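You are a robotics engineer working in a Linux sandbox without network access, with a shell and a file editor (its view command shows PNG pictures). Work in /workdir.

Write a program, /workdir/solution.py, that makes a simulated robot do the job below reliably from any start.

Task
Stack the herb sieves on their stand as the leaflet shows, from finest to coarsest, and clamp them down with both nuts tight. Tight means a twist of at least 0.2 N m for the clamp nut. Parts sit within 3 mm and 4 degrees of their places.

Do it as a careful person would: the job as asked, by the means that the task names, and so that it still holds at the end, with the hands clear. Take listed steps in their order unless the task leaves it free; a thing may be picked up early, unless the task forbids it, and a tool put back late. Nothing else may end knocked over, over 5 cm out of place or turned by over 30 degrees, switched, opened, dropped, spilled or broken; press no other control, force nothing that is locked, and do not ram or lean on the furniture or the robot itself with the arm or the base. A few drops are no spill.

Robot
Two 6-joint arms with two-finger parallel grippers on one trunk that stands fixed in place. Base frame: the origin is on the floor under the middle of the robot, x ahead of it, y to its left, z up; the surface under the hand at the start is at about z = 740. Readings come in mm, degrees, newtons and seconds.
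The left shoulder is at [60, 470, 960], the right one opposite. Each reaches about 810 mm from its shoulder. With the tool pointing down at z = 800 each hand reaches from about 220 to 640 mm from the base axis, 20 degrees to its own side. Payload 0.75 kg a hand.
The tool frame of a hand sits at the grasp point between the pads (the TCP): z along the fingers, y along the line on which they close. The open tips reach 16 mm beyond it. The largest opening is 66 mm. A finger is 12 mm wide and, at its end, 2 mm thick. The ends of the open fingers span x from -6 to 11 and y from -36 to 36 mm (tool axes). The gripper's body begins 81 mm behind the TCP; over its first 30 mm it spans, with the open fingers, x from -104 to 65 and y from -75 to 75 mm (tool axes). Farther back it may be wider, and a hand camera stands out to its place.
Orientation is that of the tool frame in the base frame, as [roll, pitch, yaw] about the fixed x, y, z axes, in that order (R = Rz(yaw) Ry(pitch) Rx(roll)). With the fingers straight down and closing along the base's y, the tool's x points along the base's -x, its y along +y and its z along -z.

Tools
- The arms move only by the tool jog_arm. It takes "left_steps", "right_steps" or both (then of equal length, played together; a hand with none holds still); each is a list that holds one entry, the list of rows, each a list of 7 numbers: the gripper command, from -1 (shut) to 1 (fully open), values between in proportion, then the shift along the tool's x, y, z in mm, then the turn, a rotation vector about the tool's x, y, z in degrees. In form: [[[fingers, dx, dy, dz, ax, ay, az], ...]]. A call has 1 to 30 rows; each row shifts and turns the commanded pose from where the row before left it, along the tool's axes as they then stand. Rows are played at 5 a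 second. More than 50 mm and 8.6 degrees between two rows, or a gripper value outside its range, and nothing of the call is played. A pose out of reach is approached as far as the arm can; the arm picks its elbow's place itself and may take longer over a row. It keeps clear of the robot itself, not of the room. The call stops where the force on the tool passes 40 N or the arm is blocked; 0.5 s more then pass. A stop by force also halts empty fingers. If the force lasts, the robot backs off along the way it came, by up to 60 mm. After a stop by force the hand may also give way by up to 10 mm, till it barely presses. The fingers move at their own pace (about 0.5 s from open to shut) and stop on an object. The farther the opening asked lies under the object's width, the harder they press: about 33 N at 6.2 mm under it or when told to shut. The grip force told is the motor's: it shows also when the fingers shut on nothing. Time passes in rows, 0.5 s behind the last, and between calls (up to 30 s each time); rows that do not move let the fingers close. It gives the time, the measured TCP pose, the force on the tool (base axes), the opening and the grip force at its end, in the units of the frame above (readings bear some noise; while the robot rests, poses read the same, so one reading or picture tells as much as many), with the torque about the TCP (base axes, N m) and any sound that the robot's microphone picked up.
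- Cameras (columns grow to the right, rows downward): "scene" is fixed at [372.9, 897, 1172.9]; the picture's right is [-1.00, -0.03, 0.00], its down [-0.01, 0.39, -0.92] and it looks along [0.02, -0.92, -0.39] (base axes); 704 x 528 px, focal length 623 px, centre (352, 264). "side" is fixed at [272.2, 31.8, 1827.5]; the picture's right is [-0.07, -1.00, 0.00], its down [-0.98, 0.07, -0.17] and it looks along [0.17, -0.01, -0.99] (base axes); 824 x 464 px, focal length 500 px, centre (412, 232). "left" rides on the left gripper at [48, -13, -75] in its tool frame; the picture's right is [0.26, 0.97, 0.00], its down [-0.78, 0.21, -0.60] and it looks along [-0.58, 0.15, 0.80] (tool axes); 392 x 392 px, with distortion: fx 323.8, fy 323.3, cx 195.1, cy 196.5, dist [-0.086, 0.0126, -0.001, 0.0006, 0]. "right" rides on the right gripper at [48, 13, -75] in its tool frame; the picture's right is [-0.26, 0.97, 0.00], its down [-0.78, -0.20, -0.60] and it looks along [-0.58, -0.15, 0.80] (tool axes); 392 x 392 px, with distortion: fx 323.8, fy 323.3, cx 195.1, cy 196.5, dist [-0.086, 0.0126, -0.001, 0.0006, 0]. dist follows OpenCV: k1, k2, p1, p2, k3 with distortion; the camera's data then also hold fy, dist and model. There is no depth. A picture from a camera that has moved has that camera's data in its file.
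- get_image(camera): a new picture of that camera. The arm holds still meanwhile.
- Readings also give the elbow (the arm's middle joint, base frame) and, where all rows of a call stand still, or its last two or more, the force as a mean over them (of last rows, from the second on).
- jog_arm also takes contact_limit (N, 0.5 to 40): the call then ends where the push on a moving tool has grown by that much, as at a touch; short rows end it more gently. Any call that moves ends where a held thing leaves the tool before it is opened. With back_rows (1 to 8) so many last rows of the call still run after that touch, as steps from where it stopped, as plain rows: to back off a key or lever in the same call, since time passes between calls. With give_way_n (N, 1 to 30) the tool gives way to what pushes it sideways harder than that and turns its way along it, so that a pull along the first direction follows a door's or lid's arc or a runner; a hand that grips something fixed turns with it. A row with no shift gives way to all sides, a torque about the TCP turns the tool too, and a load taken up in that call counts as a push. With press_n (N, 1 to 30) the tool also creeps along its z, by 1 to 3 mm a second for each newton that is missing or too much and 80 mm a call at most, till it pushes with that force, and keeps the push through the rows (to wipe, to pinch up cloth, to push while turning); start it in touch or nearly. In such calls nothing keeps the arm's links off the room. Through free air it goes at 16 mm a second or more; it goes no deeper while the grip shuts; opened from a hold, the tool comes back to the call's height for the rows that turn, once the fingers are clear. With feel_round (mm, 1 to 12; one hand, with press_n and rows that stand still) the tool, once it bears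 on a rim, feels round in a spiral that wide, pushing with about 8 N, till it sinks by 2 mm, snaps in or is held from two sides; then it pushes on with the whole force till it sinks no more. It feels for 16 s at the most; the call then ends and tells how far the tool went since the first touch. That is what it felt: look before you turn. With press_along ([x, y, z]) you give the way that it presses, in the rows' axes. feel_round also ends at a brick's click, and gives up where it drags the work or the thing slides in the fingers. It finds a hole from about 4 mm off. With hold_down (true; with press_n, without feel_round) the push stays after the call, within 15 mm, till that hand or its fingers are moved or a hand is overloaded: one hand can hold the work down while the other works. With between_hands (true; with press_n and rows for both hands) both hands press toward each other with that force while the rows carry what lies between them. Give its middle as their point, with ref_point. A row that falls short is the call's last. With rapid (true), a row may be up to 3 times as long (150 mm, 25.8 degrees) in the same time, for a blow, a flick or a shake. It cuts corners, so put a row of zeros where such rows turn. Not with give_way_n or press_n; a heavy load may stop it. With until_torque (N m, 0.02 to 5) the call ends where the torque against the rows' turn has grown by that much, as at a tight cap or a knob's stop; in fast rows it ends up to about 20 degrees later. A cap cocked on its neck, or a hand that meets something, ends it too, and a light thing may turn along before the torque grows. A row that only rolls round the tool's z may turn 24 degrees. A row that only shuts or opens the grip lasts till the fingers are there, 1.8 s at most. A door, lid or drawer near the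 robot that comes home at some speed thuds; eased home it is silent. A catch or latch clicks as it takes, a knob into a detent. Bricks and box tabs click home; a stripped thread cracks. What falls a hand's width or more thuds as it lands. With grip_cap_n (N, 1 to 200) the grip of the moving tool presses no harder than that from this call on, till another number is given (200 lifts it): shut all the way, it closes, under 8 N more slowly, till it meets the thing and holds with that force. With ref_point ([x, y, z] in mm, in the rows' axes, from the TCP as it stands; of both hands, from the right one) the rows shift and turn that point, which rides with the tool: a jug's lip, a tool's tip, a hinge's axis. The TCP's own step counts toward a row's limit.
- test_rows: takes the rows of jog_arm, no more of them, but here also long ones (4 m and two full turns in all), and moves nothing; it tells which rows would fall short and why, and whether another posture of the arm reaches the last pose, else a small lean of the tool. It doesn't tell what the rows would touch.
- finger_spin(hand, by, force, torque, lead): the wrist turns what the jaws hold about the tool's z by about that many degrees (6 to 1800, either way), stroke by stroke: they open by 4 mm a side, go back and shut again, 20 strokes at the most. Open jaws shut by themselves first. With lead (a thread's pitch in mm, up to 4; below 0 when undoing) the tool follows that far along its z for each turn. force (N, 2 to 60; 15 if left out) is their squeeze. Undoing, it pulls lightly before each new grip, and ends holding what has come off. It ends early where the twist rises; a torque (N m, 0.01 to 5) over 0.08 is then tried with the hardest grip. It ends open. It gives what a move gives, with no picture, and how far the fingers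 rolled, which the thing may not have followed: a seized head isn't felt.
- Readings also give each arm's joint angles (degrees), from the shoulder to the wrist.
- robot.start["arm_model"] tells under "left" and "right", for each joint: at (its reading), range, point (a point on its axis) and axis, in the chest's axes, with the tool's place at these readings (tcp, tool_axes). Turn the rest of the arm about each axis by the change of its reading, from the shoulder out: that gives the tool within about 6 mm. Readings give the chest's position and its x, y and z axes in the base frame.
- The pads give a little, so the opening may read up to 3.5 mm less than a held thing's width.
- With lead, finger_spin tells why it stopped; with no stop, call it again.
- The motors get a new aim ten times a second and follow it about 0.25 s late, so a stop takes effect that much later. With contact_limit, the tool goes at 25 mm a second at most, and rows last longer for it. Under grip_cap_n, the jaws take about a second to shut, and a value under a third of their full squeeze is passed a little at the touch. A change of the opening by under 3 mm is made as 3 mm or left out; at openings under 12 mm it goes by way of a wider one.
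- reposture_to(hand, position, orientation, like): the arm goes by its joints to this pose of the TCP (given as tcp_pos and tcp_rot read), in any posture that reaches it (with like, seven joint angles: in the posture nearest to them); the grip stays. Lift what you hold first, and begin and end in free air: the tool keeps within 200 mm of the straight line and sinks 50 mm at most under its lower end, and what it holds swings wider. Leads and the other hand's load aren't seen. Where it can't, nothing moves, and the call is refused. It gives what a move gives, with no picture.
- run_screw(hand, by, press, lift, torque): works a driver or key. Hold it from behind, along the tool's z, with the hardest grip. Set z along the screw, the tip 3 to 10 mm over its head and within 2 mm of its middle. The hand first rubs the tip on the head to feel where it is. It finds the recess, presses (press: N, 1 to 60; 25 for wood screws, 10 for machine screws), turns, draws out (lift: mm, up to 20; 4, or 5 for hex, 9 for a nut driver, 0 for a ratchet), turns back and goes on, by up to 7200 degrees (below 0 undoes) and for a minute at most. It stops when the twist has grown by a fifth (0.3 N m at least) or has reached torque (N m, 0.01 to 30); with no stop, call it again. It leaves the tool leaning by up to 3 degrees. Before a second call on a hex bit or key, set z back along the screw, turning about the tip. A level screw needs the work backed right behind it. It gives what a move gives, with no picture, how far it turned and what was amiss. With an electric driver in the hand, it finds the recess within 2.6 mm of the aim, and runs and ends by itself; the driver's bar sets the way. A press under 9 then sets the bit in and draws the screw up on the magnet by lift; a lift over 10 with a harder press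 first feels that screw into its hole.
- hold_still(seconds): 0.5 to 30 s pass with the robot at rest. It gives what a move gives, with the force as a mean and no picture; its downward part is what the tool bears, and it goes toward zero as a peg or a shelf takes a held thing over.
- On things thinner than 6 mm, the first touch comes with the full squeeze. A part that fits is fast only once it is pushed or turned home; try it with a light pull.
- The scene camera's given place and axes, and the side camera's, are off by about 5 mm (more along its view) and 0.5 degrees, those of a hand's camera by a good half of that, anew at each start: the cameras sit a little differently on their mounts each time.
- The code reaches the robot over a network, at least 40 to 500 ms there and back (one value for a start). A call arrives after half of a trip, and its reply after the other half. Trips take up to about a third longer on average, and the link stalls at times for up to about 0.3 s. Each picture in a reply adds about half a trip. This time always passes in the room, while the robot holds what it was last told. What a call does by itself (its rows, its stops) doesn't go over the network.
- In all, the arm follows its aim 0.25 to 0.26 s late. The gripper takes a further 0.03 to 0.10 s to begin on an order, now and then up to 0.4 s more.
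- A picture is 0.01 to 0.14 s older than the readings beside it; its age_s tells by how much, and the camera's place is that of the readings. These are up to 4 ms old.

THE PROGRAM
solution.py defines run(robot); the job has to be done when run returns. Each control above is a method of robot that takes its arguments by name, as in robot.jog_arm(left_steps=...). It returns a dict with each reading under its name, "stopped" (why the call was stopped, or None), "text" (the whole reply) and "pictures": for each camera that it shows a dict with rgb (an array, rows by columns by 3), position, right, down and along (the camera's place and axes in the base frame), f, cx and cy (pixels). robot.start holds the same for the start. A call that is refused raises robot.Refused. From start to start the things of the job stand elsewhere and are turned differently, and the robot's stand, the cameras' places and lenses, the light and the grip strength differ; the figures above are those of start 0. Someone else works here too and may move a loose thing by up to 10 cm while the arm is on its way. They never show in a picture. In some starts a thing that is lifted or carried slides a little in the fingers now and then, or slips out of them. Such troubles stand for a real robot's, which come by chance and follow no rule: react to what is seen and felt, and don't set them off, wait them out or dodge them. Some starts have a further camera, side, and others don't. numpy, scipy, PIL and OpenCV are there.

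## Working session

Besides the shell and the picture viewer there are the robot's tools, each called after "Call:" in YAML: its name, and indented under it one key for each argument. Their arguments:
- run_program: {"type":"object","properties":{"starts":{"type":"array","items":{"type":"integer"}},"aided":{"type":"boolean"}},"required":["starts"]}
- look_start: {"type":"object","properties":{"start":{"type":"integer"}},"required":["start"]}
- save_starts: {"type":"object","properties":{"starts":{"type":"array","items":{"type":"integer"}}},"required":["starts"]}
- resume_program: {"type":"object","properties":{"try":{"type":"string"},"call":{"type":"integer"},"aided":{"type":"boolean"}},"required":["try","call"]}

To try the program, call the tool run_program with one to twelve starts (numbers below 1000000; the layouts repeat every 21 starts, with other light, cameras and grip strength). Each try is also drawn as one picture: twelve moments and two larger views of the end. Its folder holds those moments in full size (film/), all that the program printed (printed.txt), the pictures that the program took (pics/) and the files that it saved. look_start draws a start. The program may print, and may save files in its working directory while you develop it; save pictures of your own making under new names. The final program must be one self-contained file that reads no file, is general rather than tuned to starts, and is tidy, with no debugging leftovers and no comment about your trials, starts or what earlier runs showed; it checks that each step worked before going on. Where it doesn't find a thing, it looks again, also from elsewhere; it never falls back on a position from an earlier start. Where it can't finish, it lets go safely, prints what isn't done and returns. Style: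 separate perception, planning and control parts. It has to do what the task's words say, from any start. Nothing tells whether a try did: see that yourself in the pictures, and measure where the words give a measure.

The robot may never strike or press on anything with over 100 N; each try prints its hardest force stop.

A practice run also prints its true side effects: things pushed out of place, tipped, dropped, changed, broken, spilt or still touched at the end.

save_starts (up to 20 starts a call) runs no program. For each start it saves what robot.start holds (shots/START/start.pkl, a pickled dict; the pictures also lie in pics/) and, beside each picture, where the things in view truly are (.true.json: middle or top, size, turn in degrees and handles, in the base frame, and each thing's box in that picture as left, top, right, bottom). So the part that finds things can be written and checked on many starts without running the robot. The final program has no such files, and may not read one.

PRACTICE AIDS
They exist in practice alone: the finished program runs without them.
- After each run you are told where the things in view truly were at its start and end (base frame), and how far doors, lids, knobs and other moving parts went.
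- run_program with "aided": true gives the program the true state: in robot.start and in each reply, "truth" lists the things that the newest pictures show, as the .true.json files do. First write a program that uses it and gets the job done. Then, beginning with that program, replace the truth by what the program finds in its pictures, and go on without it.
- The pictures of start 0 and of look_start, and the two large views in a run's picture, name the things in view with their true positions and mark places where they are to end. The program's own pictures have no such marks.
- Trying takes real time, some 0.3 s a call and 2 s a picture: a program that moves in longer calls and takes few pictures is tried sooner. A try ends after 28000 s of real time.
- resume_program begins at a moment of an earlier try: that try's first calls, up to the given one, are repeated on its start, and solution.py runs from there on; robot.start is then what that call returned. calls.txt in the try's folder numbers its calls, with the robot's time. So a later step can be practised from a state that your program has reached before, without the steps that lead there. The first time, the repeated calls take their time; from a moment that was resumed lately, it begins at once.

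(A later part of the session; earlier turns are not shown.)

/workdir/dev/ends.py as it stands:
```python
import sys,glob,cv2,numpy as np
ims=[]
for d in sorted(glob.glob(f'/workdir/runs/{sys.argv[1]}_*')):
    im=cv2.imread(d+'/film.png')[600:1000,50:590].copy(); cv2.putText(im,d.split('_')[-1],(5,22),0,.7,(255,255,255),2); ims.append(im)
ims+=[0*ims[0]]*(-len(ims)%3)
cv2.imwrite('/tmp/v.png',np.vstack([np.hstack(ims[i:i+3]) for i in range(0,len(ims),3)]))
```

Call:
run_program:
  starts: [114,115,116,117,118,119,120]

```text
start 114: the program ran to its end; ended at 1371 s after 885 calls; force stops 0; side effects: none; picture: runs/040_start114/film.png
truly, at the start (base frame, mm): catch pan middle [497.0, -246.0, 753.0], turned 99.0 degrees; green sieve middle [324.0, 129.0, 753.0], turned 83.0 degrees; red sieve middle [510.0, 229.0, 753.0], turned -99.0 degrees; blue sieve middle [561.0, -364.0, 753.0], turned 90.0 degrees; yellow sieve middle [683.0, 259.0, 753.0], turned 113.0 degrees; purple sieve middle [693.0, 114.0, 753.0], turned 106.0 degrees; orange sieve middle [567.0, -129.0, 753.0], turned 170.0 degrees; sieve lid middle [609.0, -239.0, 753.0], turned 169.0 degrees; clamp bar middle [368.0, -126.0, 755.0], turned -169.0 degrees; clamp nut middle [418.0, 265.0, 749.0], turned -132.0 degrees; clamp nut middle [332.0, -66.0, 749.0], turned 78.0 degrees; sieve stand middle [520.0, 30.0, 847.0], turned -90.0 degrees
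truly, at the end (base frame, mm): catch pan middle [512.0, 31.0, 772.0], turned 159.0 degrees; green sieve middle [512.0, 31.0, 791.0], turned 28.0 degrees; red sieve middle [512.0, 31.0, 810.0], turned -162.0 degrees; blue sieve middle [513.0, 30.0, 829.0], turned 161.0 degrees; yellow sieve middle [512.0, 30.0, 848.0], turned 122.0 degrees; purple sieve middle [512.0, 30.0, 867.0], turned 114.0 degrees; orange sieve middle [513.0, 30.0, 886.0], turned 160.0 degrees; sieve lid middle [512.0, 29.0, 905.0], turned -151.0 degrees; clamp bar middle [513.0, 31.0, 917.0], turned -93.0 degrees; clamp nut middle [515.0, 94.0, 942.0], turned 102.0 degrees; clamp nut middle [509.0, -34.0, 942.0], turned 85.0 degrees
The sieves are stacked and clamped.

start 115: the program ran to its end; ended at 1321 s after 806 calls; force stops 0; side effects: none; picture: runs/040_start115/film.png
truly, at the start (base frame, mm): catch pan middle [378.0, -319.0, 753.0], turned -68.0 degrees; green sieve middle [385.0, 6.0, 753.0], turned 20.0 degrees; red sieve middle [391.0, 190.0, 753.0], turned 80.0 degrees; blue sieve middle [574.0, -216.0, 753.0], turned 176.0 degrees; yellow sieve middle [522.0, 318.0, 753.0], turned 38.0 degrees; purple sieve middle [673.0, 117.0, 753.0], turned 88.0 degrees; orange sieve middle [487.0, -520.0, 753.0], turned 82.0 degrees; sieve lid middle [672.0, -241.0, 753.0], turned 92.0 degrees; clamp bar middle [415.0, -173.0, 755.0], turned 38.0 degrees; clamp nut middle [420.0, 105.0, 749.0], turned -158.0 degrees; clamp nut middle [598.0, -444.0, 749.0], turned -168.0 degrees; sieve stand middle [570.0, -70.0, 847.0], turned -90.0 degrees
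truly, at the end (base frame, mm): catch pan middle [563.0, -65.0, 772.0], turned -6.0 degrees; green sieve middle [563.0, -64.0, 791.0], turned -10.0 degrees; red sieve middle [563.0, -64.0, 810.0], turned 30.0 degrees; blue sieve middle [562.0, -65.0, 829.0], turned -145.0 degrees; yellow sieve middle [563.0, -64.0, 848.0], turned -36.0 degrees; purple sieve middle [563.0, -65.0, 867.0], turned 103.0 degrees; orange sieve middle [563.0, -66.0, 886.0], turned 156.0 degrees; sieve lid middle [563.0, -66.0, 905.0], turned 147.0 degrees; clamp bar middle [563.0, -65.0, 917.0], turned 89.0 degrees; clamp nut middle [564.0, -1.0, 942.0], turned 86.0 degrees; clamp nut middle [561.0, -129.0, 942.0], turned -160.0 degrees
The sieves are stacked and clamped.

start 116: the program ran to its end; ended at 1508 s after 837 calls; force stops 0; side effects: none; picture: runs/040_start116/film.png
truly, at the start (base frame, mm): catch pan middle [271.0, -250.0, 753.0], turned 12.0 degrees; green sieve middle [455.0, 185.0, 753.0], turned -90.0 degrees; red sieve middle [440.0, 324.0, 753.0], turned 150.0 degrees; blue sieve middle [604.0, -118.0, 753.0], turned -178.0 degrees; yellow sieve middle [678.0, 221.0, 753.0], turned 7.0 degrees; purple sieve middle [565.0, 219.0, 753.0], turned -93.0 degrees; orange sieve middle [277.0, -4.0, 753.0], turned 65.0 degrees; sieve lid middle [592.0, -301.0, 753.0], turned 31.0 degrees; clamp bar middle [396.0, 52.0, 755.0], turned 61.0 degrees; clamp nut middle [488.0, 433.0, 749.0], turned 74.0 degrees; clamp nut middle [455.0, -189.0, 749.0], turned -83.0 degrees; sieve stand middle [520.0, 30.0, 847.0], turned -90.0 degrees
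truly, at the end (base frame, mm): catch pan middle [513.0, 31.0, 772.0], turned 129.0 degrees; green sieve middle [514.0, 32.0, 791.0], turned -149.0 degrees; red sieve middle [513.0, 31.0, 810.0], turned 107.0 degrees; blue sieve middle [513.0, 31.0, 829.0], turned 170.0 degrees; yellow sieve middle [514.0, 31.0, 848.0], turned -7.0 degrees; purple sieve middle [514.0, 30.0, 867.0], turned -147.0 degrees; orange sieve middle [514.0, 30.0, 886.0], turned 76.0 degrees; sieve lid middle [514.0, 29.0, 905.0], turned 77.0 degrees; clamp bar middle [514.0, 30.0, 917.0], turned 88.0 degrees; clamp nut middle [515.0, 94.0, 942.0], turned -80.0 degrees; clamp nut middle [511.0, -34.0, 942.0], turned -46.0 degrees
The sieves are stacked and clamped.

start 117: the program ran to its end; ended at 1406 s after 857 calls; force stops 0; side effects: none; picture: runs/040_start117/film.png
truly, at the start (base frame, mm): catch pan middle [534.0, -294.0, 753.0], turned -136.0 degrees; green sieve middle [271.0, 174.0, 753.0], turned -93.0 degrees; red sieve middle [376.0, 283.0, 753.0], turned 6.0 degrees; blue sieve middle [273.0, 29.0, 753.0], turned -161.0 degrees; yellow sieve middle [331.0, 486.0, 753.0], turned 121.0 degrees; purple sieve middle [526.0, -38.0, 753.0], turned -160.0 degrees; orange sieve middle [395.0, 78.0, 753.0], turned 16.0 degrees; sieve lid middle [563.0, -168.0, 753.0], turned -2.0 degrees; clamp bar middle [362.0, 374.0, 755.0], turned 8.0 degrees; clamp nut middle [610.0, 444.0, 749.0], turned -165.0 degrees; clamp nut middle [667.0, 120.0, 749.0], turned -2.0 degrees; sieve stand middle [520.0, 130.0, 847.0], turned -90.0 degrees
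truly, at the end (base frame, mm): catch pan middle [511.0, 122.0, 772.0], turned -68.0 degrees; green sieve middle [512.0, 121.0, 791.0], turned 148.0 degrees; red sieve middle [511.0, 121.0, 810.0], turned -56.0 degrees; blue sieve middle [511.0, 122.0, 829.0], turned 153.0 degrees; yellow sieve middle [512.0, 122.0, 848.0], turned 12.0 degrees; purple sieve middle [512.0, 122.0, 867.0], turned -68.0 degrees; orange sieve middle [513.0, 121.0, 886.0], turned -59.0 degrees; sieve lid middle [512.0, 121.0, 905.0], turned 32.0 degrees; clamp bar middle [512.0, 121.0, 917.0], turned -92.0 degrees; clamp nut middle [514.0, 186.0, 942.0], turned 46.0 degrees; clamp nut middle [509.0, 58.0, 942.0], turned 16.0 degrees; sieve stand middle [511.0, 122.0, 847.0], turned -92.0 degrees
The sieves are stacked and clamped.

start 118: the program ran to its end; ended at 1438 s after 818 calls; force stops 0; side effects: none; picture: runs/040_start118/film.png
truly, at the start (base frame, mm): catch pan middle [359.0, -307.0, 753.0], turned -62.0 degrees; green sieve middle [273.0, 175.0, 753.0], turned 53.0 degrees; red sieve middle [343.0, 336.0, 753.0], turned -119.0 degrees; blue sieve middle [601.0, -144.0, 753.0], turned -79.0 degrees; yellow sieve middle [591.0, 345.0, 753.0], turned 117.0 degrees; purple sieve middle [657.0, 136.0, 753.0], turned 95.0 degrees; orange sieve middle [316.0, -62.0, 753.0], turned 168.0 degrees; sieve lid middle [441.0, -165.0, 753.0], turned -172.0 degrees; clamp bar middle [432.0, 32.0, 755.0], turned -87.0 degrees; clamp nut middle [541.0, 195.0, 749.0], turned 52.0 degrees; clamp nut middle [600.0, -256.0, 749.0], turned 47.0 degrees; sieve stand middle [520.0, 30.0, 847.0], turned -90.0 degrees
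truly, at the end (base frame, mm): catch pan middle [511.0, 31.0, 772.0], turned -12.0 degrees; green sieve middle [511.0, 31.0, 791.0], turned -65.0 degrees; red sieve middle [512.0, 31.0, 810.0], turned 159.0 degrees; blue sieve middle [512.0, 30.0, 829.0], turned -109.0 degrees; yellow sieve middle [512.0, 31.0, 848.0], turned 53.0 degrees; purple sieve middle [512.0, 31.0, 867.0], turned 104.0 degrees; orange sieve middle [511.0, 30.0, 886.0], turned -165.0 degrees; sieve lid middle [511.0, 30.0, 905.0], turned -155.0 degrees; clamp bar middle [511.0, 32.0, 917.0], turned -90.0 degrees; clamp nut middle [512.0, 95.0, 942.0], turned -76.0 degrees; clamp nut middle [511.0, -33.0, 942.0], turned 95.0 degrees
Trying again, because the orange has moved.
The sieves are stacked and clamped.

start 119: the program ran to its end; ended at 1445 s after 896 calls; force stops 0; side effects: none; picture: runs/040_start119/film.png
truly, at the start (base frame, mm): catch pan middle [406.0, -278.0, 753.0], turned -20.0 degrees; green sieve middle [412.0, 110.0, 753.0], turned -119.0 degrees; red sieve middle [617.0, 374.0, 753.0], turned -67.0 degrees; blue sieve middle [581.0, -209.0, 753.0], turned 60.0 degrees; yellow sieve middle [555.0, 164.0, 753.0], turned -69.0 degrees; purple sieve middle [694.0, 141.0, 753.0], turned 71.0 degrees; orange sieve middle [417.0, -146.0, 753.0], turned -157.0 degrees; sieve lid middle [629.0, -335.0, 753.0], turned -34.0 degrees; clamp bar middle [285.0, 41.0, 755.0], turned 59.0 degrees; clamp nut middle [470.0, 269.0, 749.0], turned 126.0 degrees; clamp nut middle [505.0, -496.0, 749.0], turned 146.0 degrees; sieve stand middle [570.0, -20.0, 847.0], turned -90.0 degrees; leaflet middle [824.0, -267.0, 873.0], turned -91.0 degrees
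truly, at the end (base frame, mm): catch pan middle [565.0, -17.0, 772.0], turned 40.0 degrees; green sieve middle [564.0, -16.0, 791.0], turned -173.0 degrees; red sieve middle [565.0, -17.0, 810.0], turned -129.0 degrees; blue sieve middle [565.0, -16.0, 829.0], turned 84.0 degrees; yellow sieve middle [565.0, -17.0, 848.0], turned -101.0 degrees; purple sieve middle [565.0, -18.0, 867.0], turned 76.0 degrees; orange sieve middle [565.0, -17.0, 886.0], turned 120.0 degrees; sieve lid middle [566.0, -17.0, 905.0], turned 6.0 degrees; clamp bar middle [565.0, -17.0, 917.0], turned 87.0 degrees; clamp nut middle [568.0, 47.0, 942.0], turned -11.0 degrees; clamp nut middle [562.0, -81.0, 942.0], turned -146.0 degrees
Trying again, because the nut has moved.
The sieves are stacked and clamped.

start 120: the program ran to its end; ended at 1311 s after 804 calls; force stops 0; side effects: none; picture: runs/040_start120/film.png
truly, at the start (base frame, mm): catch pan middle [354.0, -198.0, 753.0], turned 88.0 degrees; green sieve middle [676.0, 289.0, 753.0], turned 166.0 degrees; red sieve middle [273.0, 324.0, 753.0], turned 47.0 degrees; blue sieve middle [290.0, -301.0, 753.0], turned 93.0 degrees; yellow sieve middle [403.0, 408.0, 753.0], turned 107.0 degrees; purple sieve middle [611.0, -103.0, 753.0], turned -15.0 degrees; orange sieve middle [387.0, 12.0, 753.0], turned -32.0 degrees; sieve lid middle [586.0, -239.0, 753.0], turned -148.0 degrees; clamp bar middle [414.0, 243.0, 755.0], turned -41.0 degrees; clamp nut middle [643.0, 181.0, 749.0], turned -124.0 degrees; clamp nut middle [461.0, -161.0, 749.0], turned 130.0 degrees; sieve stand middle [520.0, 80.0, 847.0], turned -90.0 degrees
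truly, at the end (base frame, mm): catch pan middle [512.0, 70.0, 772.0], turned 154.0 degrees; green sieve middle [512.0, 70.0, 791.0], turned 128.0 degrees; red sieve middle [512.0, 69.0, 810.0], turned -72.0 degrees; blue sieve middle [512.0, 70.0, 829.0], turned -155.0 degrees; yellow sieve middle [512.0, 70.0, 848.0], turned 36.0 degrees; purple sieve middle [512.0, 70.0, 867.0], turned -32.0 degrees; orange sieve middle [512.0, 69.0, 886.0], turned -16.0 degrees; sieve lid middle [512.0, 69.0, 905.0], turned -104.0 degrees; clamp bar middle [512.0, 70.0, 917.0], turned -88.0 degrees; clamp nut middle [509.0, 134.0, 942.0], turned 65.0 degrees; clamp nut middle [513.0, 6.0, 942.0], turned 157.0 degrees
The sieves are stacked and clamped.
```

```bash
cd /workdir && python3 dev/ends.py 040
```

```text
(no output)
```

View /tmp/v.png

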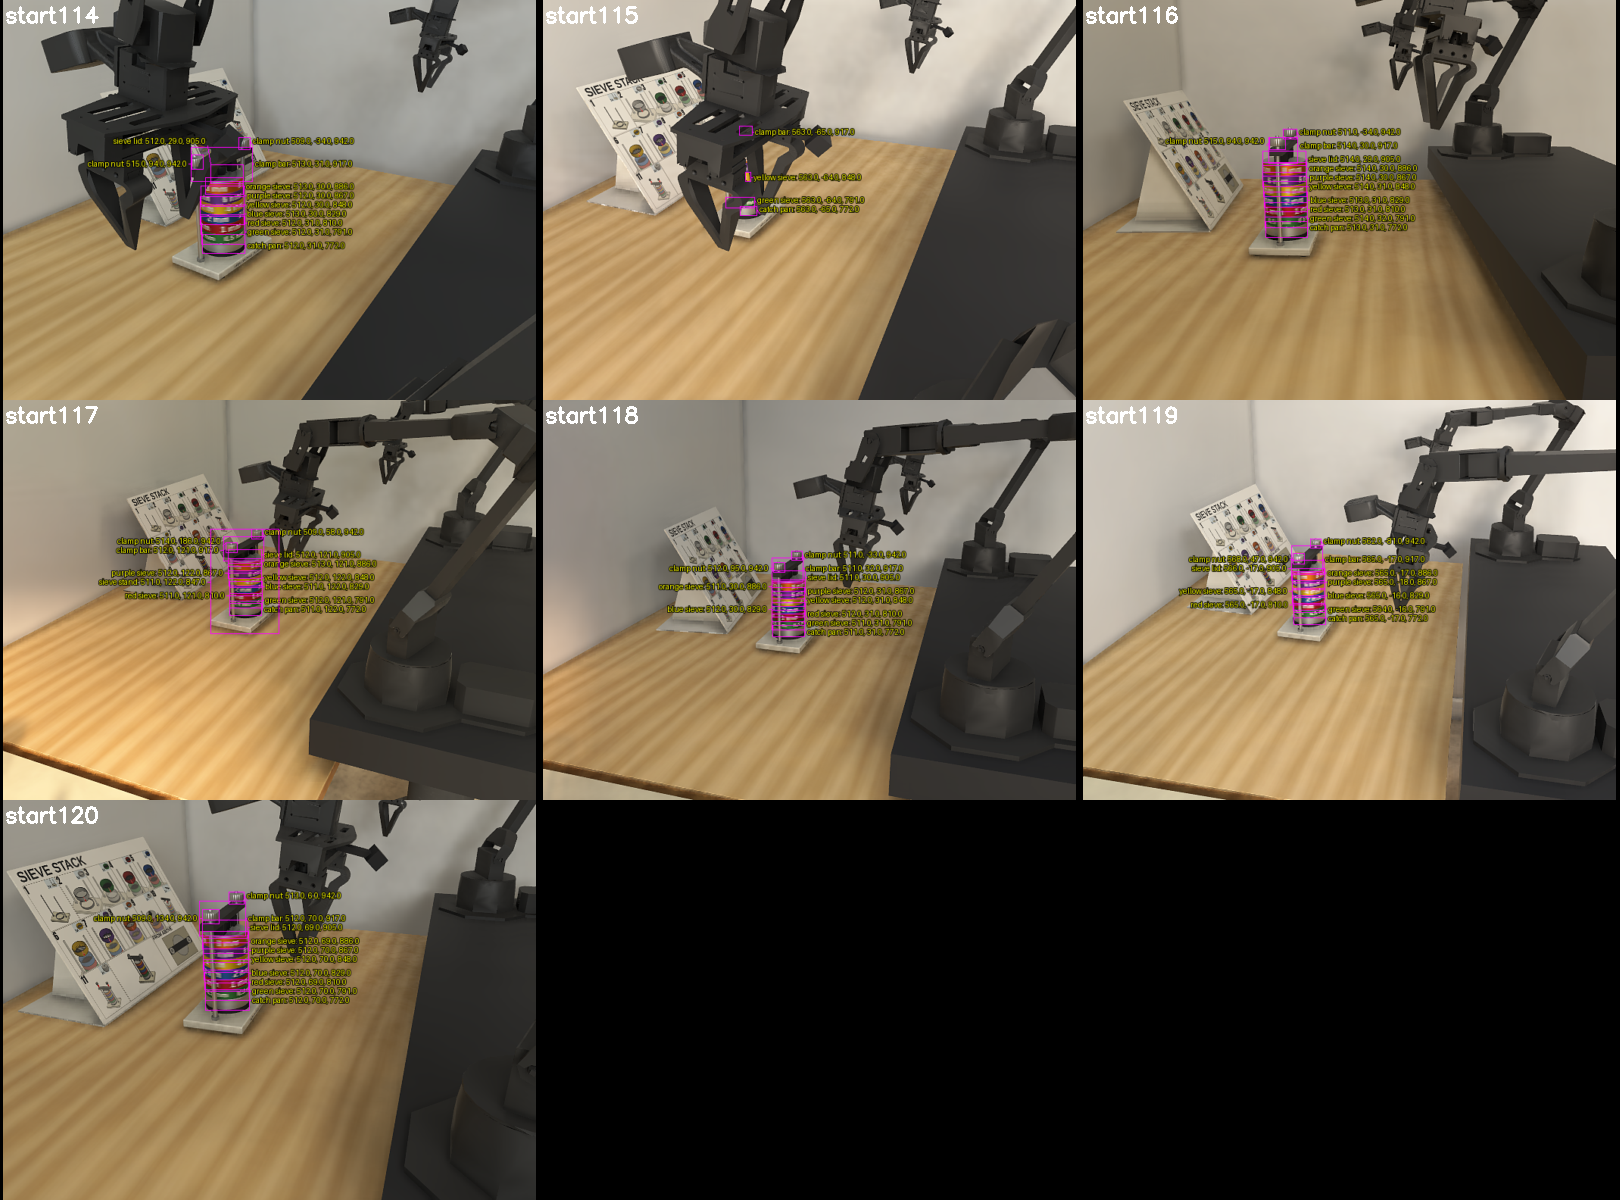

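Call:
run_program:
  starts: [121,122,123,124,125,126,127]

```text
start 121: the program ran to its end; ended at 1657 s after 868 calls; force stops 0; side effects: none; picture: runs/041_start121/film.png
truly, at the start (base frame, mm): catch pan middle [281.0, -346.0, 753.0], turned 3.0 degrees; green sieve middle [323.0, 106.0, 753.0], turned -148.0 degrees; red sieve middle [454.0, 191.0, 753.0], turned 104.0 degrees; blue sieve middle [523.0, -139.0, 753.0], turned 84.0 degrees; yellow sieve middle [681.0, 380.0, 753.0], turned -40.0 degrees; purple sieve middle [660.0, 89.0, 753.0], turned -103.0 degrees; orange sieve middle [363.0, -176.0, 753.0], turned -37.0 degrees; sieve lid middle [523.0, -254.0, 753.0], turned 125.0 degrees; clamp bar middle [679.0, 232.0, 755.0], turned 22.0 degrees; clamp nut middle [512.0, 391.0, 749.0], turned -51.0 degrees; clamp nut middle [379.0, -283.0, 749.0], turned -40.0 degrees; sieve stand middle [520.0, 30.0, 847.0], turned -90.0 degrees
truly, at the end (base frame, mm): catch pan middle [514.0, 29.0, 772.0], turned 123.0 degrees; green sieve middle [514.0, 28.0, 791.0], turned 157.0 degrees; red sieve middle [514.0, 28.0, 810.0], turned 47.0 degrees; blue sieve middle [514.0, 29.0, 829.0], turned 109.0 degrees; yellow sieve middle [514.0, 29.0, 848.0], turned -62.0 degrees; purple sieve middle [514.0, 29.0, 867.0], turned -88.0 degrees; orange sieve middle [515.0, 29.0, 886.0], turned 30.0 degrees; sieve lid middle [515.0, 29.0, 905.0], turned 154.0 degrees; clamp bar middle [514.0, 29.0, 917.0], turned -93.0 degrees; clamp nut middle [516.0, 93.0, 942.0], turned 137.0 degrees; clamp nut middle [510.0, -35.0, 942.0], turned -10.0 degrees
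The sieves are stacked and clamped.

start 122: the program ran to its end; ended at 1404 s after 807 calls; force stops 0; side effects: none; picture: runs/041_start122/film.png
truly, at the start (base frame, mm): catch pan middle [517.0, -334.0, 753.0], turned -136.0 degrees; green sieve middle [354.0, 234.0, 753.0], turned 7.0 degrees; red sieve middle [486.0, 233.0, 753.0], turned -85.0 degrees; blue sieve middle [610.0, -175.0, 753.0], turned -78.0 degrees; yellow sieve middle [612.0, 318.0, 753.0], turned 163.0 degrees; purple sieve middle [654.0, 150.0, 753.0], turned -165.0 degrees; orange sieve middle [313.0, 74.0, 753.0], turned 27.0 degrees; sieve lid middle [389.0, -142.0, 753.0], turned 48.0 degrees; clamp bar middle [431.0, 71.0, 755.0], turned -90.0 degrees; clamp nut middle [379.0, 406.0, 749.0], turned 121.0 degrees; clamp nut middle [368.0, -353.0, 749.0], turned 152.0 degrees; sieve stand middle [520.0, 30.0, 847.0], turned -90.0 degrees
truly, at the end (base frame, mm): catch pan middle [512.0, 26.0, 772.0], turned -67.0 degrees; green sieve middle [512.0, 27.0, 791.0], turned -47.0 degrees; red sieve middle [512.0, 27.0, 810.0], turned -150.0 degrees; blue sieve middle [513.0, 27.0, 829.0], turned -87.0 degrees; yellow sieve middle [513.0, 27.0, 848.0], turned 106.0 degrees; purple sieve middle [513.0, 28.0, 867.0], turned -155.0 degrees; orange sieve middle [513.0, 27.0, 886.0], turned 11.0 degrees; sieve lid middle [512.0, 27.0, 905.0], turned 61.0 degrees; clamp bar middle [513.0, 28.0, 917.0], turned -90.0 degrees; clamp nut middle [512.0, 91.0, 942.0], turned -5.0 degrees; clamp nut middle [512.0, -37.0, 942.0], turned -161.0 degrees
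The sieves are stacked and clamped.

start 123: the program ran to its end; ended at 1541 s after 933 calls; force stops 0; side effects: none; picture: runs/041_start123/film.png
truly, at the start (base frame, mm): catch pan middle [618.0, -395.0, 753.0], turned -170.0 degrees; green sieve middle [752.0, 349.0, 753.0], turned 98.0 degrees; red sieve middle [566.0, 371.0, 753.0], turned -152.0 degrees; blue sieve middle [678.0, -134.0, 753.0], turned -70.0 degrees; yellow sieve middle [374.0, 55.0, 753.0], turned -105.0 degrees; purple sieve middle [705.0, 206.0, 753.0], turned 21.0 degrees; orange sieve middle [399.0, -61.0, 753.0], turned -100.0 degrees; sieve lid middle [599.0, -266.0, 753.0], turned 96.0 degrees; clamp bar middle [459.0, 214.0, 755.0], turned 73.0 degrees; clamp nut middle [551.0, 212.0, 749.0], turned 47.0 degrees; clamp nut middle [597.0, -190.0, 749.0], turned -77.0 degrees; cooling coil middle [440.0, 950.0, 793.0], turned -90.0 degrees; parts block middle [440.0, 950.0, 750.0], turned -90.0 degrees; tall tripod middle [635.0, 865.0, 789.0], turned -90.0 degrees
truly, at the end (base frame, mm): catch pan middle [612.0, 28.0, 772.0], turned -97.0 degrees; green sieve middle [612.0, 28.0, 791.0], turned 98.0 degrees; red sieve middle [612.0, 28.0, 810.0], turned 131.0 degrees; blue sieve middle [612.0, 28.0, 829.0], turned -85.0 degrees; yellow sieve middle [612.0, 28.0, 848.0], turned -139.0 degrees; purple sieve middle [612.0, 28.0, 867.0], turned 33.0 degrees; orange sieve middle [611.0, 28.0, 886.0], turned -86.0 degrees; sieve lid middle [610.0, 28.0, 905.0], turned 146.0 degrees; clamp bar middle [612.0, 28.0, 917.0], turned 91.0 degrees; clamp nut middle [610.0, 92.0, 942.0], turned -75.0 degrees; clamp nut middle [613.0, -36.0, 942.0],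 turned 80.0 degrees
The sieves are stacked and clamped.

start 124: the program ran to its end; ended at 1445 s after 881 calls; force stops 0; side effects: none; picture: runs/041_start124/film.png
truly, at the start (base frame, mm): catch pan middle [507.0, -269.0, 753.0], turned 120.0 degrees; green sieve middle [496.0, 182.0, 753.0], turned -90.0 degrees; red sieve middle [271.0, 324.0, 753.0], turned -133.0 degrees; blue sieve middle [541.0, -139.0, 753.0], turned 117.0 degrees; yellow sieve middle [599.0, 347.0, 753.0], turned -37.0 degrees; purple sieve middle [655.0, 201.0, 753.0], turned -16.0 degrees; orange sieve middle [381.0, 99.0, 753.0], turned 165.0 degrees; sieve lid middle [375.0, -369.0, 753.0], turned 165.0 degrees; clamp bar middle [316.0, -60.0, 755.0], turned 162.0 degrees; clamp nut middle [487.0, 367.0, 749.0], turned -149.0 degrees; clamp nut middle [297.0, -137.0, 749.0], turned -84.0 degrees; sieve stand middle [520.0, 30.0, 847.0], turned -90.0 degrees
truly, at the end (base frame, mm): catch pan middle [513.0, 29.0, 772.0], turned -178.0 degrees; green sieve middle [513.0, 30.0, 791.0], turned -147.0 degrees; red sieve middle [514.0, 30.0, 810.0], turned 98.0 degrees; blue sieve middle [514.0, 30.0, 829.0], turned 130.0 degrees; yellow sieve middle [513.0, 30.0, 848.0], turned -111.0 degrees; purple sieve middle [513.0, 29.0, 867.0], turned -16.0 degrees; orange sieve middle [512.0, 30.0, 886.0], turned 149.0 degrees; sieve lid middle [512.0, 30.0, 905.0], turned -101.0 degrees; clamp bar middle [514.0, 31.0, 917.0], turned -91.0 degrees; clamp nut middle [514.0, 94.0, 942.0], turned 85.0 degrees; clamp nut middle [512.0, -34.0, 942.0], turned -160.0 degrees
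The sieves are stacked and clamped.

start 125: the program ran to its end; ended at 1586 s after 818 calls; force stops 0; side effects: none; picture: runs/041_start125/film.png
truly, at the start (base frame, mm): catch pan middle [388.0, -134.0, 753.0], turned 84.0 degrees; green sieve middle [441.0, 173.0, 753.0], turned -101.0 degrees; red sieve middle [385.0, 286.0, 753.0], turned 94.0 degrees; blue sieve middle [641.0, -133.0, 753.0], turned -84.0 degrees; yellow sieve middle [623.0, 350.0, 753.0], turned -71.0 degrees; purple sieve middle [629.0, 185.0, 753.0], turned -80.0 degrees; orange sieve middle [532.0, -162.0, 753.0], turned -87.0 degrees; sieve lid middle [670.0, -253.0, 753.0], turned 71.0 degrees; clamp bar middle [471.0, 13.0, 755.0], turned 99.0 degrees; clamp nut middle [336.0, 58.0, 749.0], turned -121.0 degrees; clamp nut middle [508.0, -332.0, 749.0], turned 137.0 degrees; sieve stand middle [570.0, 30.0, 847.0], turned -90.0 degrees
truly, at the end (base frame, mm): catch pan middle [560.0, 26.0, 772.0], turned 78.0 degrees; green sieve middle [561.0, 26.0, 791.0], turned -140.0 degrees; red sieve middle [561.0, 25.0, 810.0], turned 50.0 degrees; blue sieve middle [560.0, 25.0, 829.0], turned -89.0 degrees; yellow sieve middle [560.0, 25.0, 848.0], turned -101.0 degrees; purple sieve middle [560.0, 25.0, 867.0], turned -81.0 degrees; orange sieve middle [559.0, 24.0, 886.0], turned -55.0 degrees; sieve lid middle [559.0, 24.0, 905.0], turned 132.0 degrees; clamp bar middle [493.0, 248.0, 752.0], turned 134.0 degrees; clamp nut middle [379.0, 210.0, 749.0], turned -134.0 degrees; clamp nut middle [508.0, -332.0, 749.0], turned 137.0 degrees
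Trying again, because a move was stopped: stopped in row 5 (left hand): the held thing left the tool; the commanded pose is now the measured one.
Trying again, because a move was stopped: stopped in row 6 (left hand): the held thing left the tool; the commanded pose is now the measured one.
Trying again, because the bar is not to be found.
Trying again, because the bar is not to be found.
Trying again, because the bar is not to be found.
Trying again, because the bar is not to be found.
Trying again, because the bar is not to be found.
Stopped because the bar is not to be found. Not done: fit the bar, fit the left nut, fit the right nut, run the left nut down, tighten the right nut, tighten the left nut, put the stand back, check the stack, take the hands away.

start 126: the program ran to its end; ended at 1428 s after 822 calls; force stops 0; side effects: none; picture: runs/041_start126/film.png
truly, at the start (base frame, mm): catch pan middle [496.0, -302.0, 753.0], turned 66.0 degrees; green sieve middle [645.0, 239.0, 753.0], turned 104.0 degrees; red sieve middle [386.0, 265.0, 753.0], turned 95.0 degrees; blue sieve middle [617.0, -189.0, 753.0], turned -161.0 degrees; yellow sieve middle [562.0, 388.0, 753.0], turned -147.0 degrees; purple sieve middle [579.0, 124.0, 753.0], turned -97.0 degrees; orange sieve middle [500.0, -179.0, 753.0], turned -90.0 degrees; sieve lid middle [386.0, -121.0, 753.0], turned 40.0 degrees; clamp bar middle [383.0, 93.0, 755.0], turned -170.0 degrees; clamp nut middle [506.0, 255.0, 749.0], turned -75.0 degrees; clamp nut middle [542.0, -394.0, 749.0], turned -166.0 degrees; sieve stand middle [570.0, -20.0, 847.0], turned -90.0 degrees
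truly, at the end (base frame, mm): catch pan middle [561.0, -17.0, 772.0], turned 133.0 degrees; green sieve middle [561.0, -17.0, 791.0], turned 64.0 degrees; red sieve middle [561.0, -17.0, 810.0], turned 31.0 degrees; blue sieve middle [562.0, -17.0, 829.0], turned 179.0 degrees; yellow sieve middle [562.0, -17.0, 848.0], turned 134.0 degrees; purple sieve middle [562.0, -17.0, 867.0], turned -73.0 degrees; orange sieve middle [562.0, -18.0, 886.0], turned -69.0 degrees; sieve lid middle [562.0, -18.0, 905.0], turned 47.0 degrees; clamp bar middle [562.0, -18.0, 917.0], turned 89.0 degrees; clamp nut middle [562.0, 47.0, 942.0], turned 170.0 degrees; clamp nut middle [561.0, -81.0, 942.0], turned -124.0 degrees
The sieves are stacked and clamped.

start 127: the program ran to its end; ended at 1863 s after 908 calls; force stops 0; side effects: none; picture: runs/041_start127/film.png
truly, at the start (base frame, mm): catch pan middle [348.0, -248.0, 753.0], turned -172.0 degrees; green sieve middle [355.0, 24.0, 753.0], turned -48.0 degrees; red sieve middle [337.0, 168.0, 753.0], turned -49.0 degrees; blue sieve middle [650.0, -183.0, 753.0], turned -166.0 degrees; yellow sieve middle [727.0, 233.0, 753.0], turned 84.0 degrees; purple sieve middle [621.0, 154.0, 753.0], turned -174.0 degrees; orange sieve middle [349.0, -382.0, 753.0], turned -34.0 degrees; sieve lid middle [626.0, -299.0, 753.0], turned -92.0 degrees; clamp bar middle [372.0, -132.0, 755.0], turned 155.0 degrees; clamp nut middle [515.0, 354.0, 749.0], turned -29.0 degrees; clamp nut middle [572.0, -428.0, 749.0], turned -87.0 degrees; sieve stand middle [570.0, -20.0, 847.0], turned -90.0 degrees
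truly, at the end (base frame, mm): catch pan middle [563.0, -17.0, 772.0], turned -123.0 degrees; green sieve middle [563.0, -18.0, 791.0], turned -119.0 degrees; red sieve middle [562.0, -18.0, 810.0], turned -61.0 degrees; blue sieve middle [563.0, -18.0, 829.0], turned -161.0 degrees; yellow sieve middle [563.0, -18.0, 848.0], turned 82.0 degrees; purple sieve middle [563.0, -18.0, 867.0], turned -170.0 degrees; orange sieve middle [564.0, -18.0, 886.0], turned -27.0 degrees; sieve lid middle [564.0, -17.0, 905.0], turned -37.0 degrees; clamp bar middle [563.0, -18.0, 917.0], turned 88.0 degrees; clamp nut middle [565.0, 47.0, 942.0], turned -176.0 degrees; clamp nut middle [560.0, -81.0, 942.0], turned -56.0 degrees
Trying again, because the orange does not show over the stand.
The sieves are stacked and clamped.
```

View /workdir/runs/041_start125/film.png

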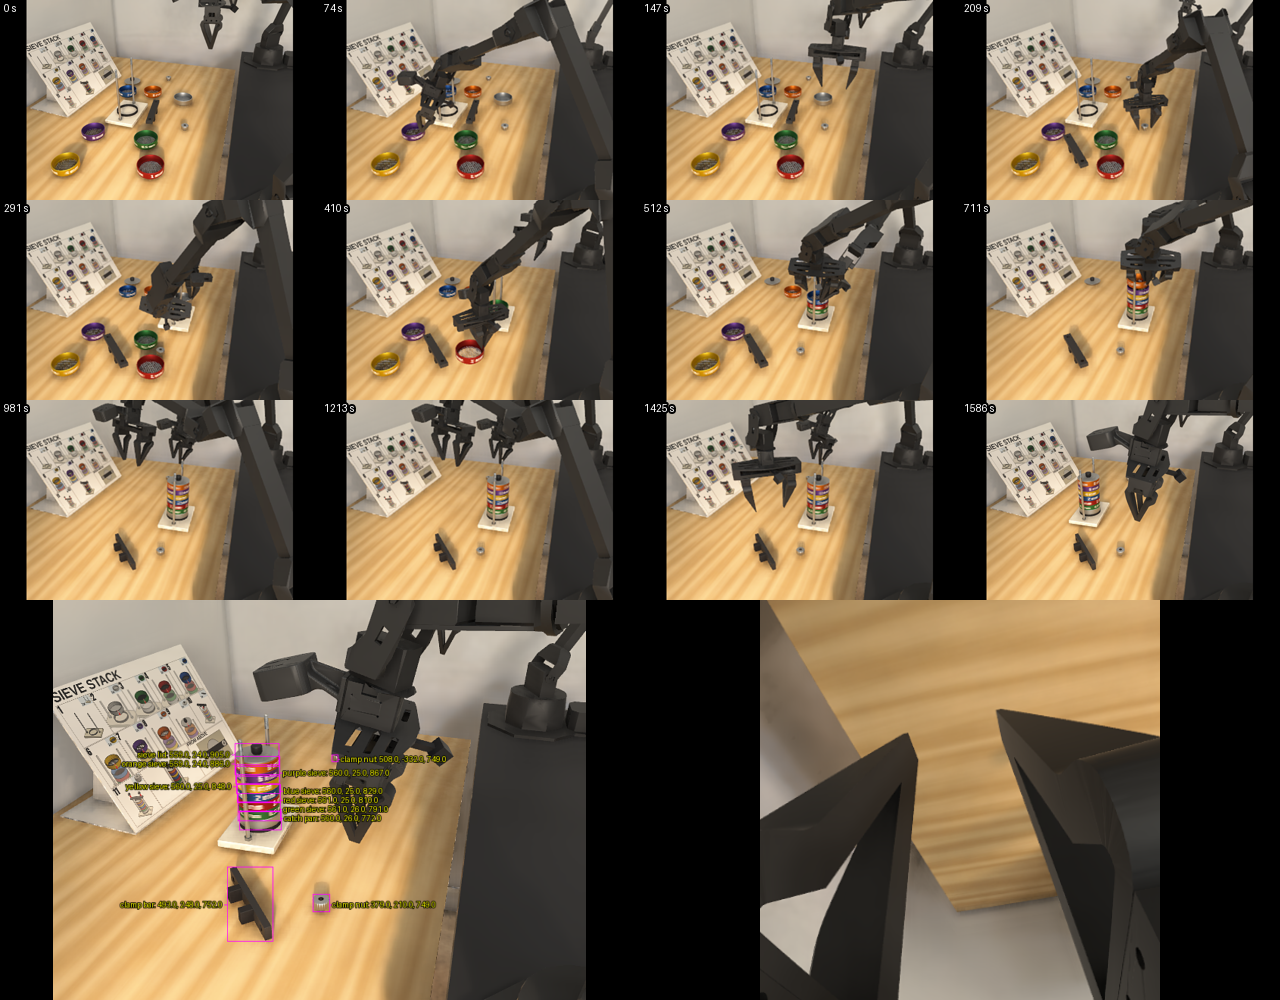

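```bash
cd /workdir; ls runs/041_start125/pics | grep png | tr '\n' ' ' | cut -c1-4500; echo; grep -v "jog_arm$\|get_image$" runs/041_start125/calls.txt | head; ls runs/041_start125/film
```

```text
000_left.png 000_right.png 000_scene.png 000_side.png 002_left.png 003_right.png 006_left.png 007_right.png 009_left.png 010_right.png 013_left.png 014_right.png 016_left.png 017_right.png 020_left.png 021_right.png 023_left.png 025_right.png 027_left.png 028_right.png 031_left.png 033_left.png 037_left.png 040_left.png 042_left.png 046_right.png 049_right.png 053_right.png 055_right.png 060_left.png 062_left.png 066_left.png 077_left.png 087_left.png 091_left.png 102_left.png 112_left.png 115_right.png 120_left.png 121_right.png 134_left.png 135_right.png 138_right.png 148_left.png 152_right.png 153_left.png 156_right.png 157_left.png 160_right.png 161_left.png 163_right.png 164_left.png 167_right.png 168_left.png 173_left.png 182_right.png 188_left.png 189_right.png 192_left.png 193_right.png 196_left.png 197_right.png 199_left.png 200_right.png 203_left.png 204_right.png 210_left.png 219_right.png 223_left.png 224_right.png 226_left.png 227_right.png 230_left.png 231_right.png 234_left.png 235_right.png 240_left.png 241_right.png 244_left.png 245_right.png 250_right.png 261_left.png 267_right.png 268_left.png 270_right.png 271_left.png 279_right.png 280_left.png 283_right.png 284_left.png 287_right.png 288_left.png 292_left.png 301_right.png 306_left.png 307_right.png 310_left.png 311_right.png 315_left.png 316_right.png 320_left.png 321_right.png 323_left.png 324_right.png 327_left.png 328_right.png 331_left.png 332_right.png 338_left.png 348_right.png 354_left.png 355_right.png 356_left.png 357_right.png 360_left.png 361_right.png 363_left.png 364_right.png 367_left.png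 368_right.png 373_right.png 382_left.png 387_right.png 388_left.png 390_right.png 391_left.png 395_right.png 396_left.png 398_right.png 399_left.png 402_right.png 403_left.png 409_right.png 420_left.png 424_right.png 425_left.png 427_right.png 428_left.png 434_right.png 435_left.png 437_right.png 438_left.png 442_right.png 443_left.png 447_left.png 457_left.png 460_left.png 469_left.png 471_left.png 473_left.png 475_left.png 478_left.png 480_left.png 482_left.png 484_left.png 486_left.png 488_left.png 491_left.png 493_left.png 495_left.png 497_left.png 499_left.png 501_left.png 503_left.png 506_right.png 508_right.png 510_right.png 512_right.png 514_right.png 516_right.png 519_right.png 521_right.png 523_right.png 525_right.png 527_right.png 529_right.png 531_right.png 533_right.png 535_left.png 537_left.png 539_left.png 541_left.png 543_left.png 545_left.png 548_left.png 550_left.png 552_left.png 554_left.png 556_left.png 558_left.png 560_left.png 562_left.png 564_left.png 566_left.png 568_left.png 570_right.png 572_right.png 574_right.png 577_right.png 579_right.png 581_right.png 583_right.png 585_right.png 587_right.png 589_right.png 591_right.png 593_right.png 595_right.png 597_right.png 599_left.png 601_left.png 603_left.png 605_left.png 607_left.png 610_left.png 612_left.png 614_left.png 616_left.png 618_left.png 620_left.png 622_left.png 624_left.png 626_left.png 628_left.png 630_left.png 632_left.png 634_right.png 636_right.png 638_right.png 641_right.png 643_right.png 645_right.png 647_right.png 649_right.png 651_right.png 653_right.png 655_right.png 657_right.png 659_right.png 661_right.png 663_left.png 665_left.png 667_left.png 669_left.png 671_left.png 673_left.png 676_left.png 678_left.png 680_left.png 682_left.png 684_left.png 686_left.png 688_left.png 690_left.png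 692_left.png 694_left.png 696_left.png 698_right.png 700_right.png 702_right.png 704_right.png 706_right.png 708_right.png 711_right.png 713_right.png 715_right.png 717_right.png 719_right.png 721_right.png 723_right.png 725_right.png 727_left.png 729_left.png 731_left.png 733_left.png 735_left.png 737_left.png 739_left.png 741_left.png 743_left.png 745_left.png 747_left.png 750_left.png 752_left.png 754_left.png 756_left.png 758_left.png 760_left.png 762_right.png 764_right.png 766_right.png 768_right.png 770_right.png 772_right.png 774_right.png 776_right.png 778_right.png 780_right.png 782_right.png 784_right.png 786_right.png 788_right.png 791_left.png 793_left.png 795_left.png 797_left.png 799_left.png 801_left.png 803_left.png 805_left.png 807_left.png 809_left.png 811_left.png 813_left.png 815_left.png 817_left.png 819_left.png 821_left.png 823_left.png 825_right.png 827_right.png 829_right.png 831_right.png 834_right.png 836_right.png 838_right.png 840_right.png 842_right.png 844_right.png 846_right.png 848_right.png 850_right.png 852_right.png 856_left.png 857_ri

00_0s.png
01_74s.png
02_147s.png
03_209s.png
04_291s.png
05_410s.png
06_512s.png
07_711s.png
08_981s.png
09_1213s.png
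10_1425s.png
11_1586s.png
```

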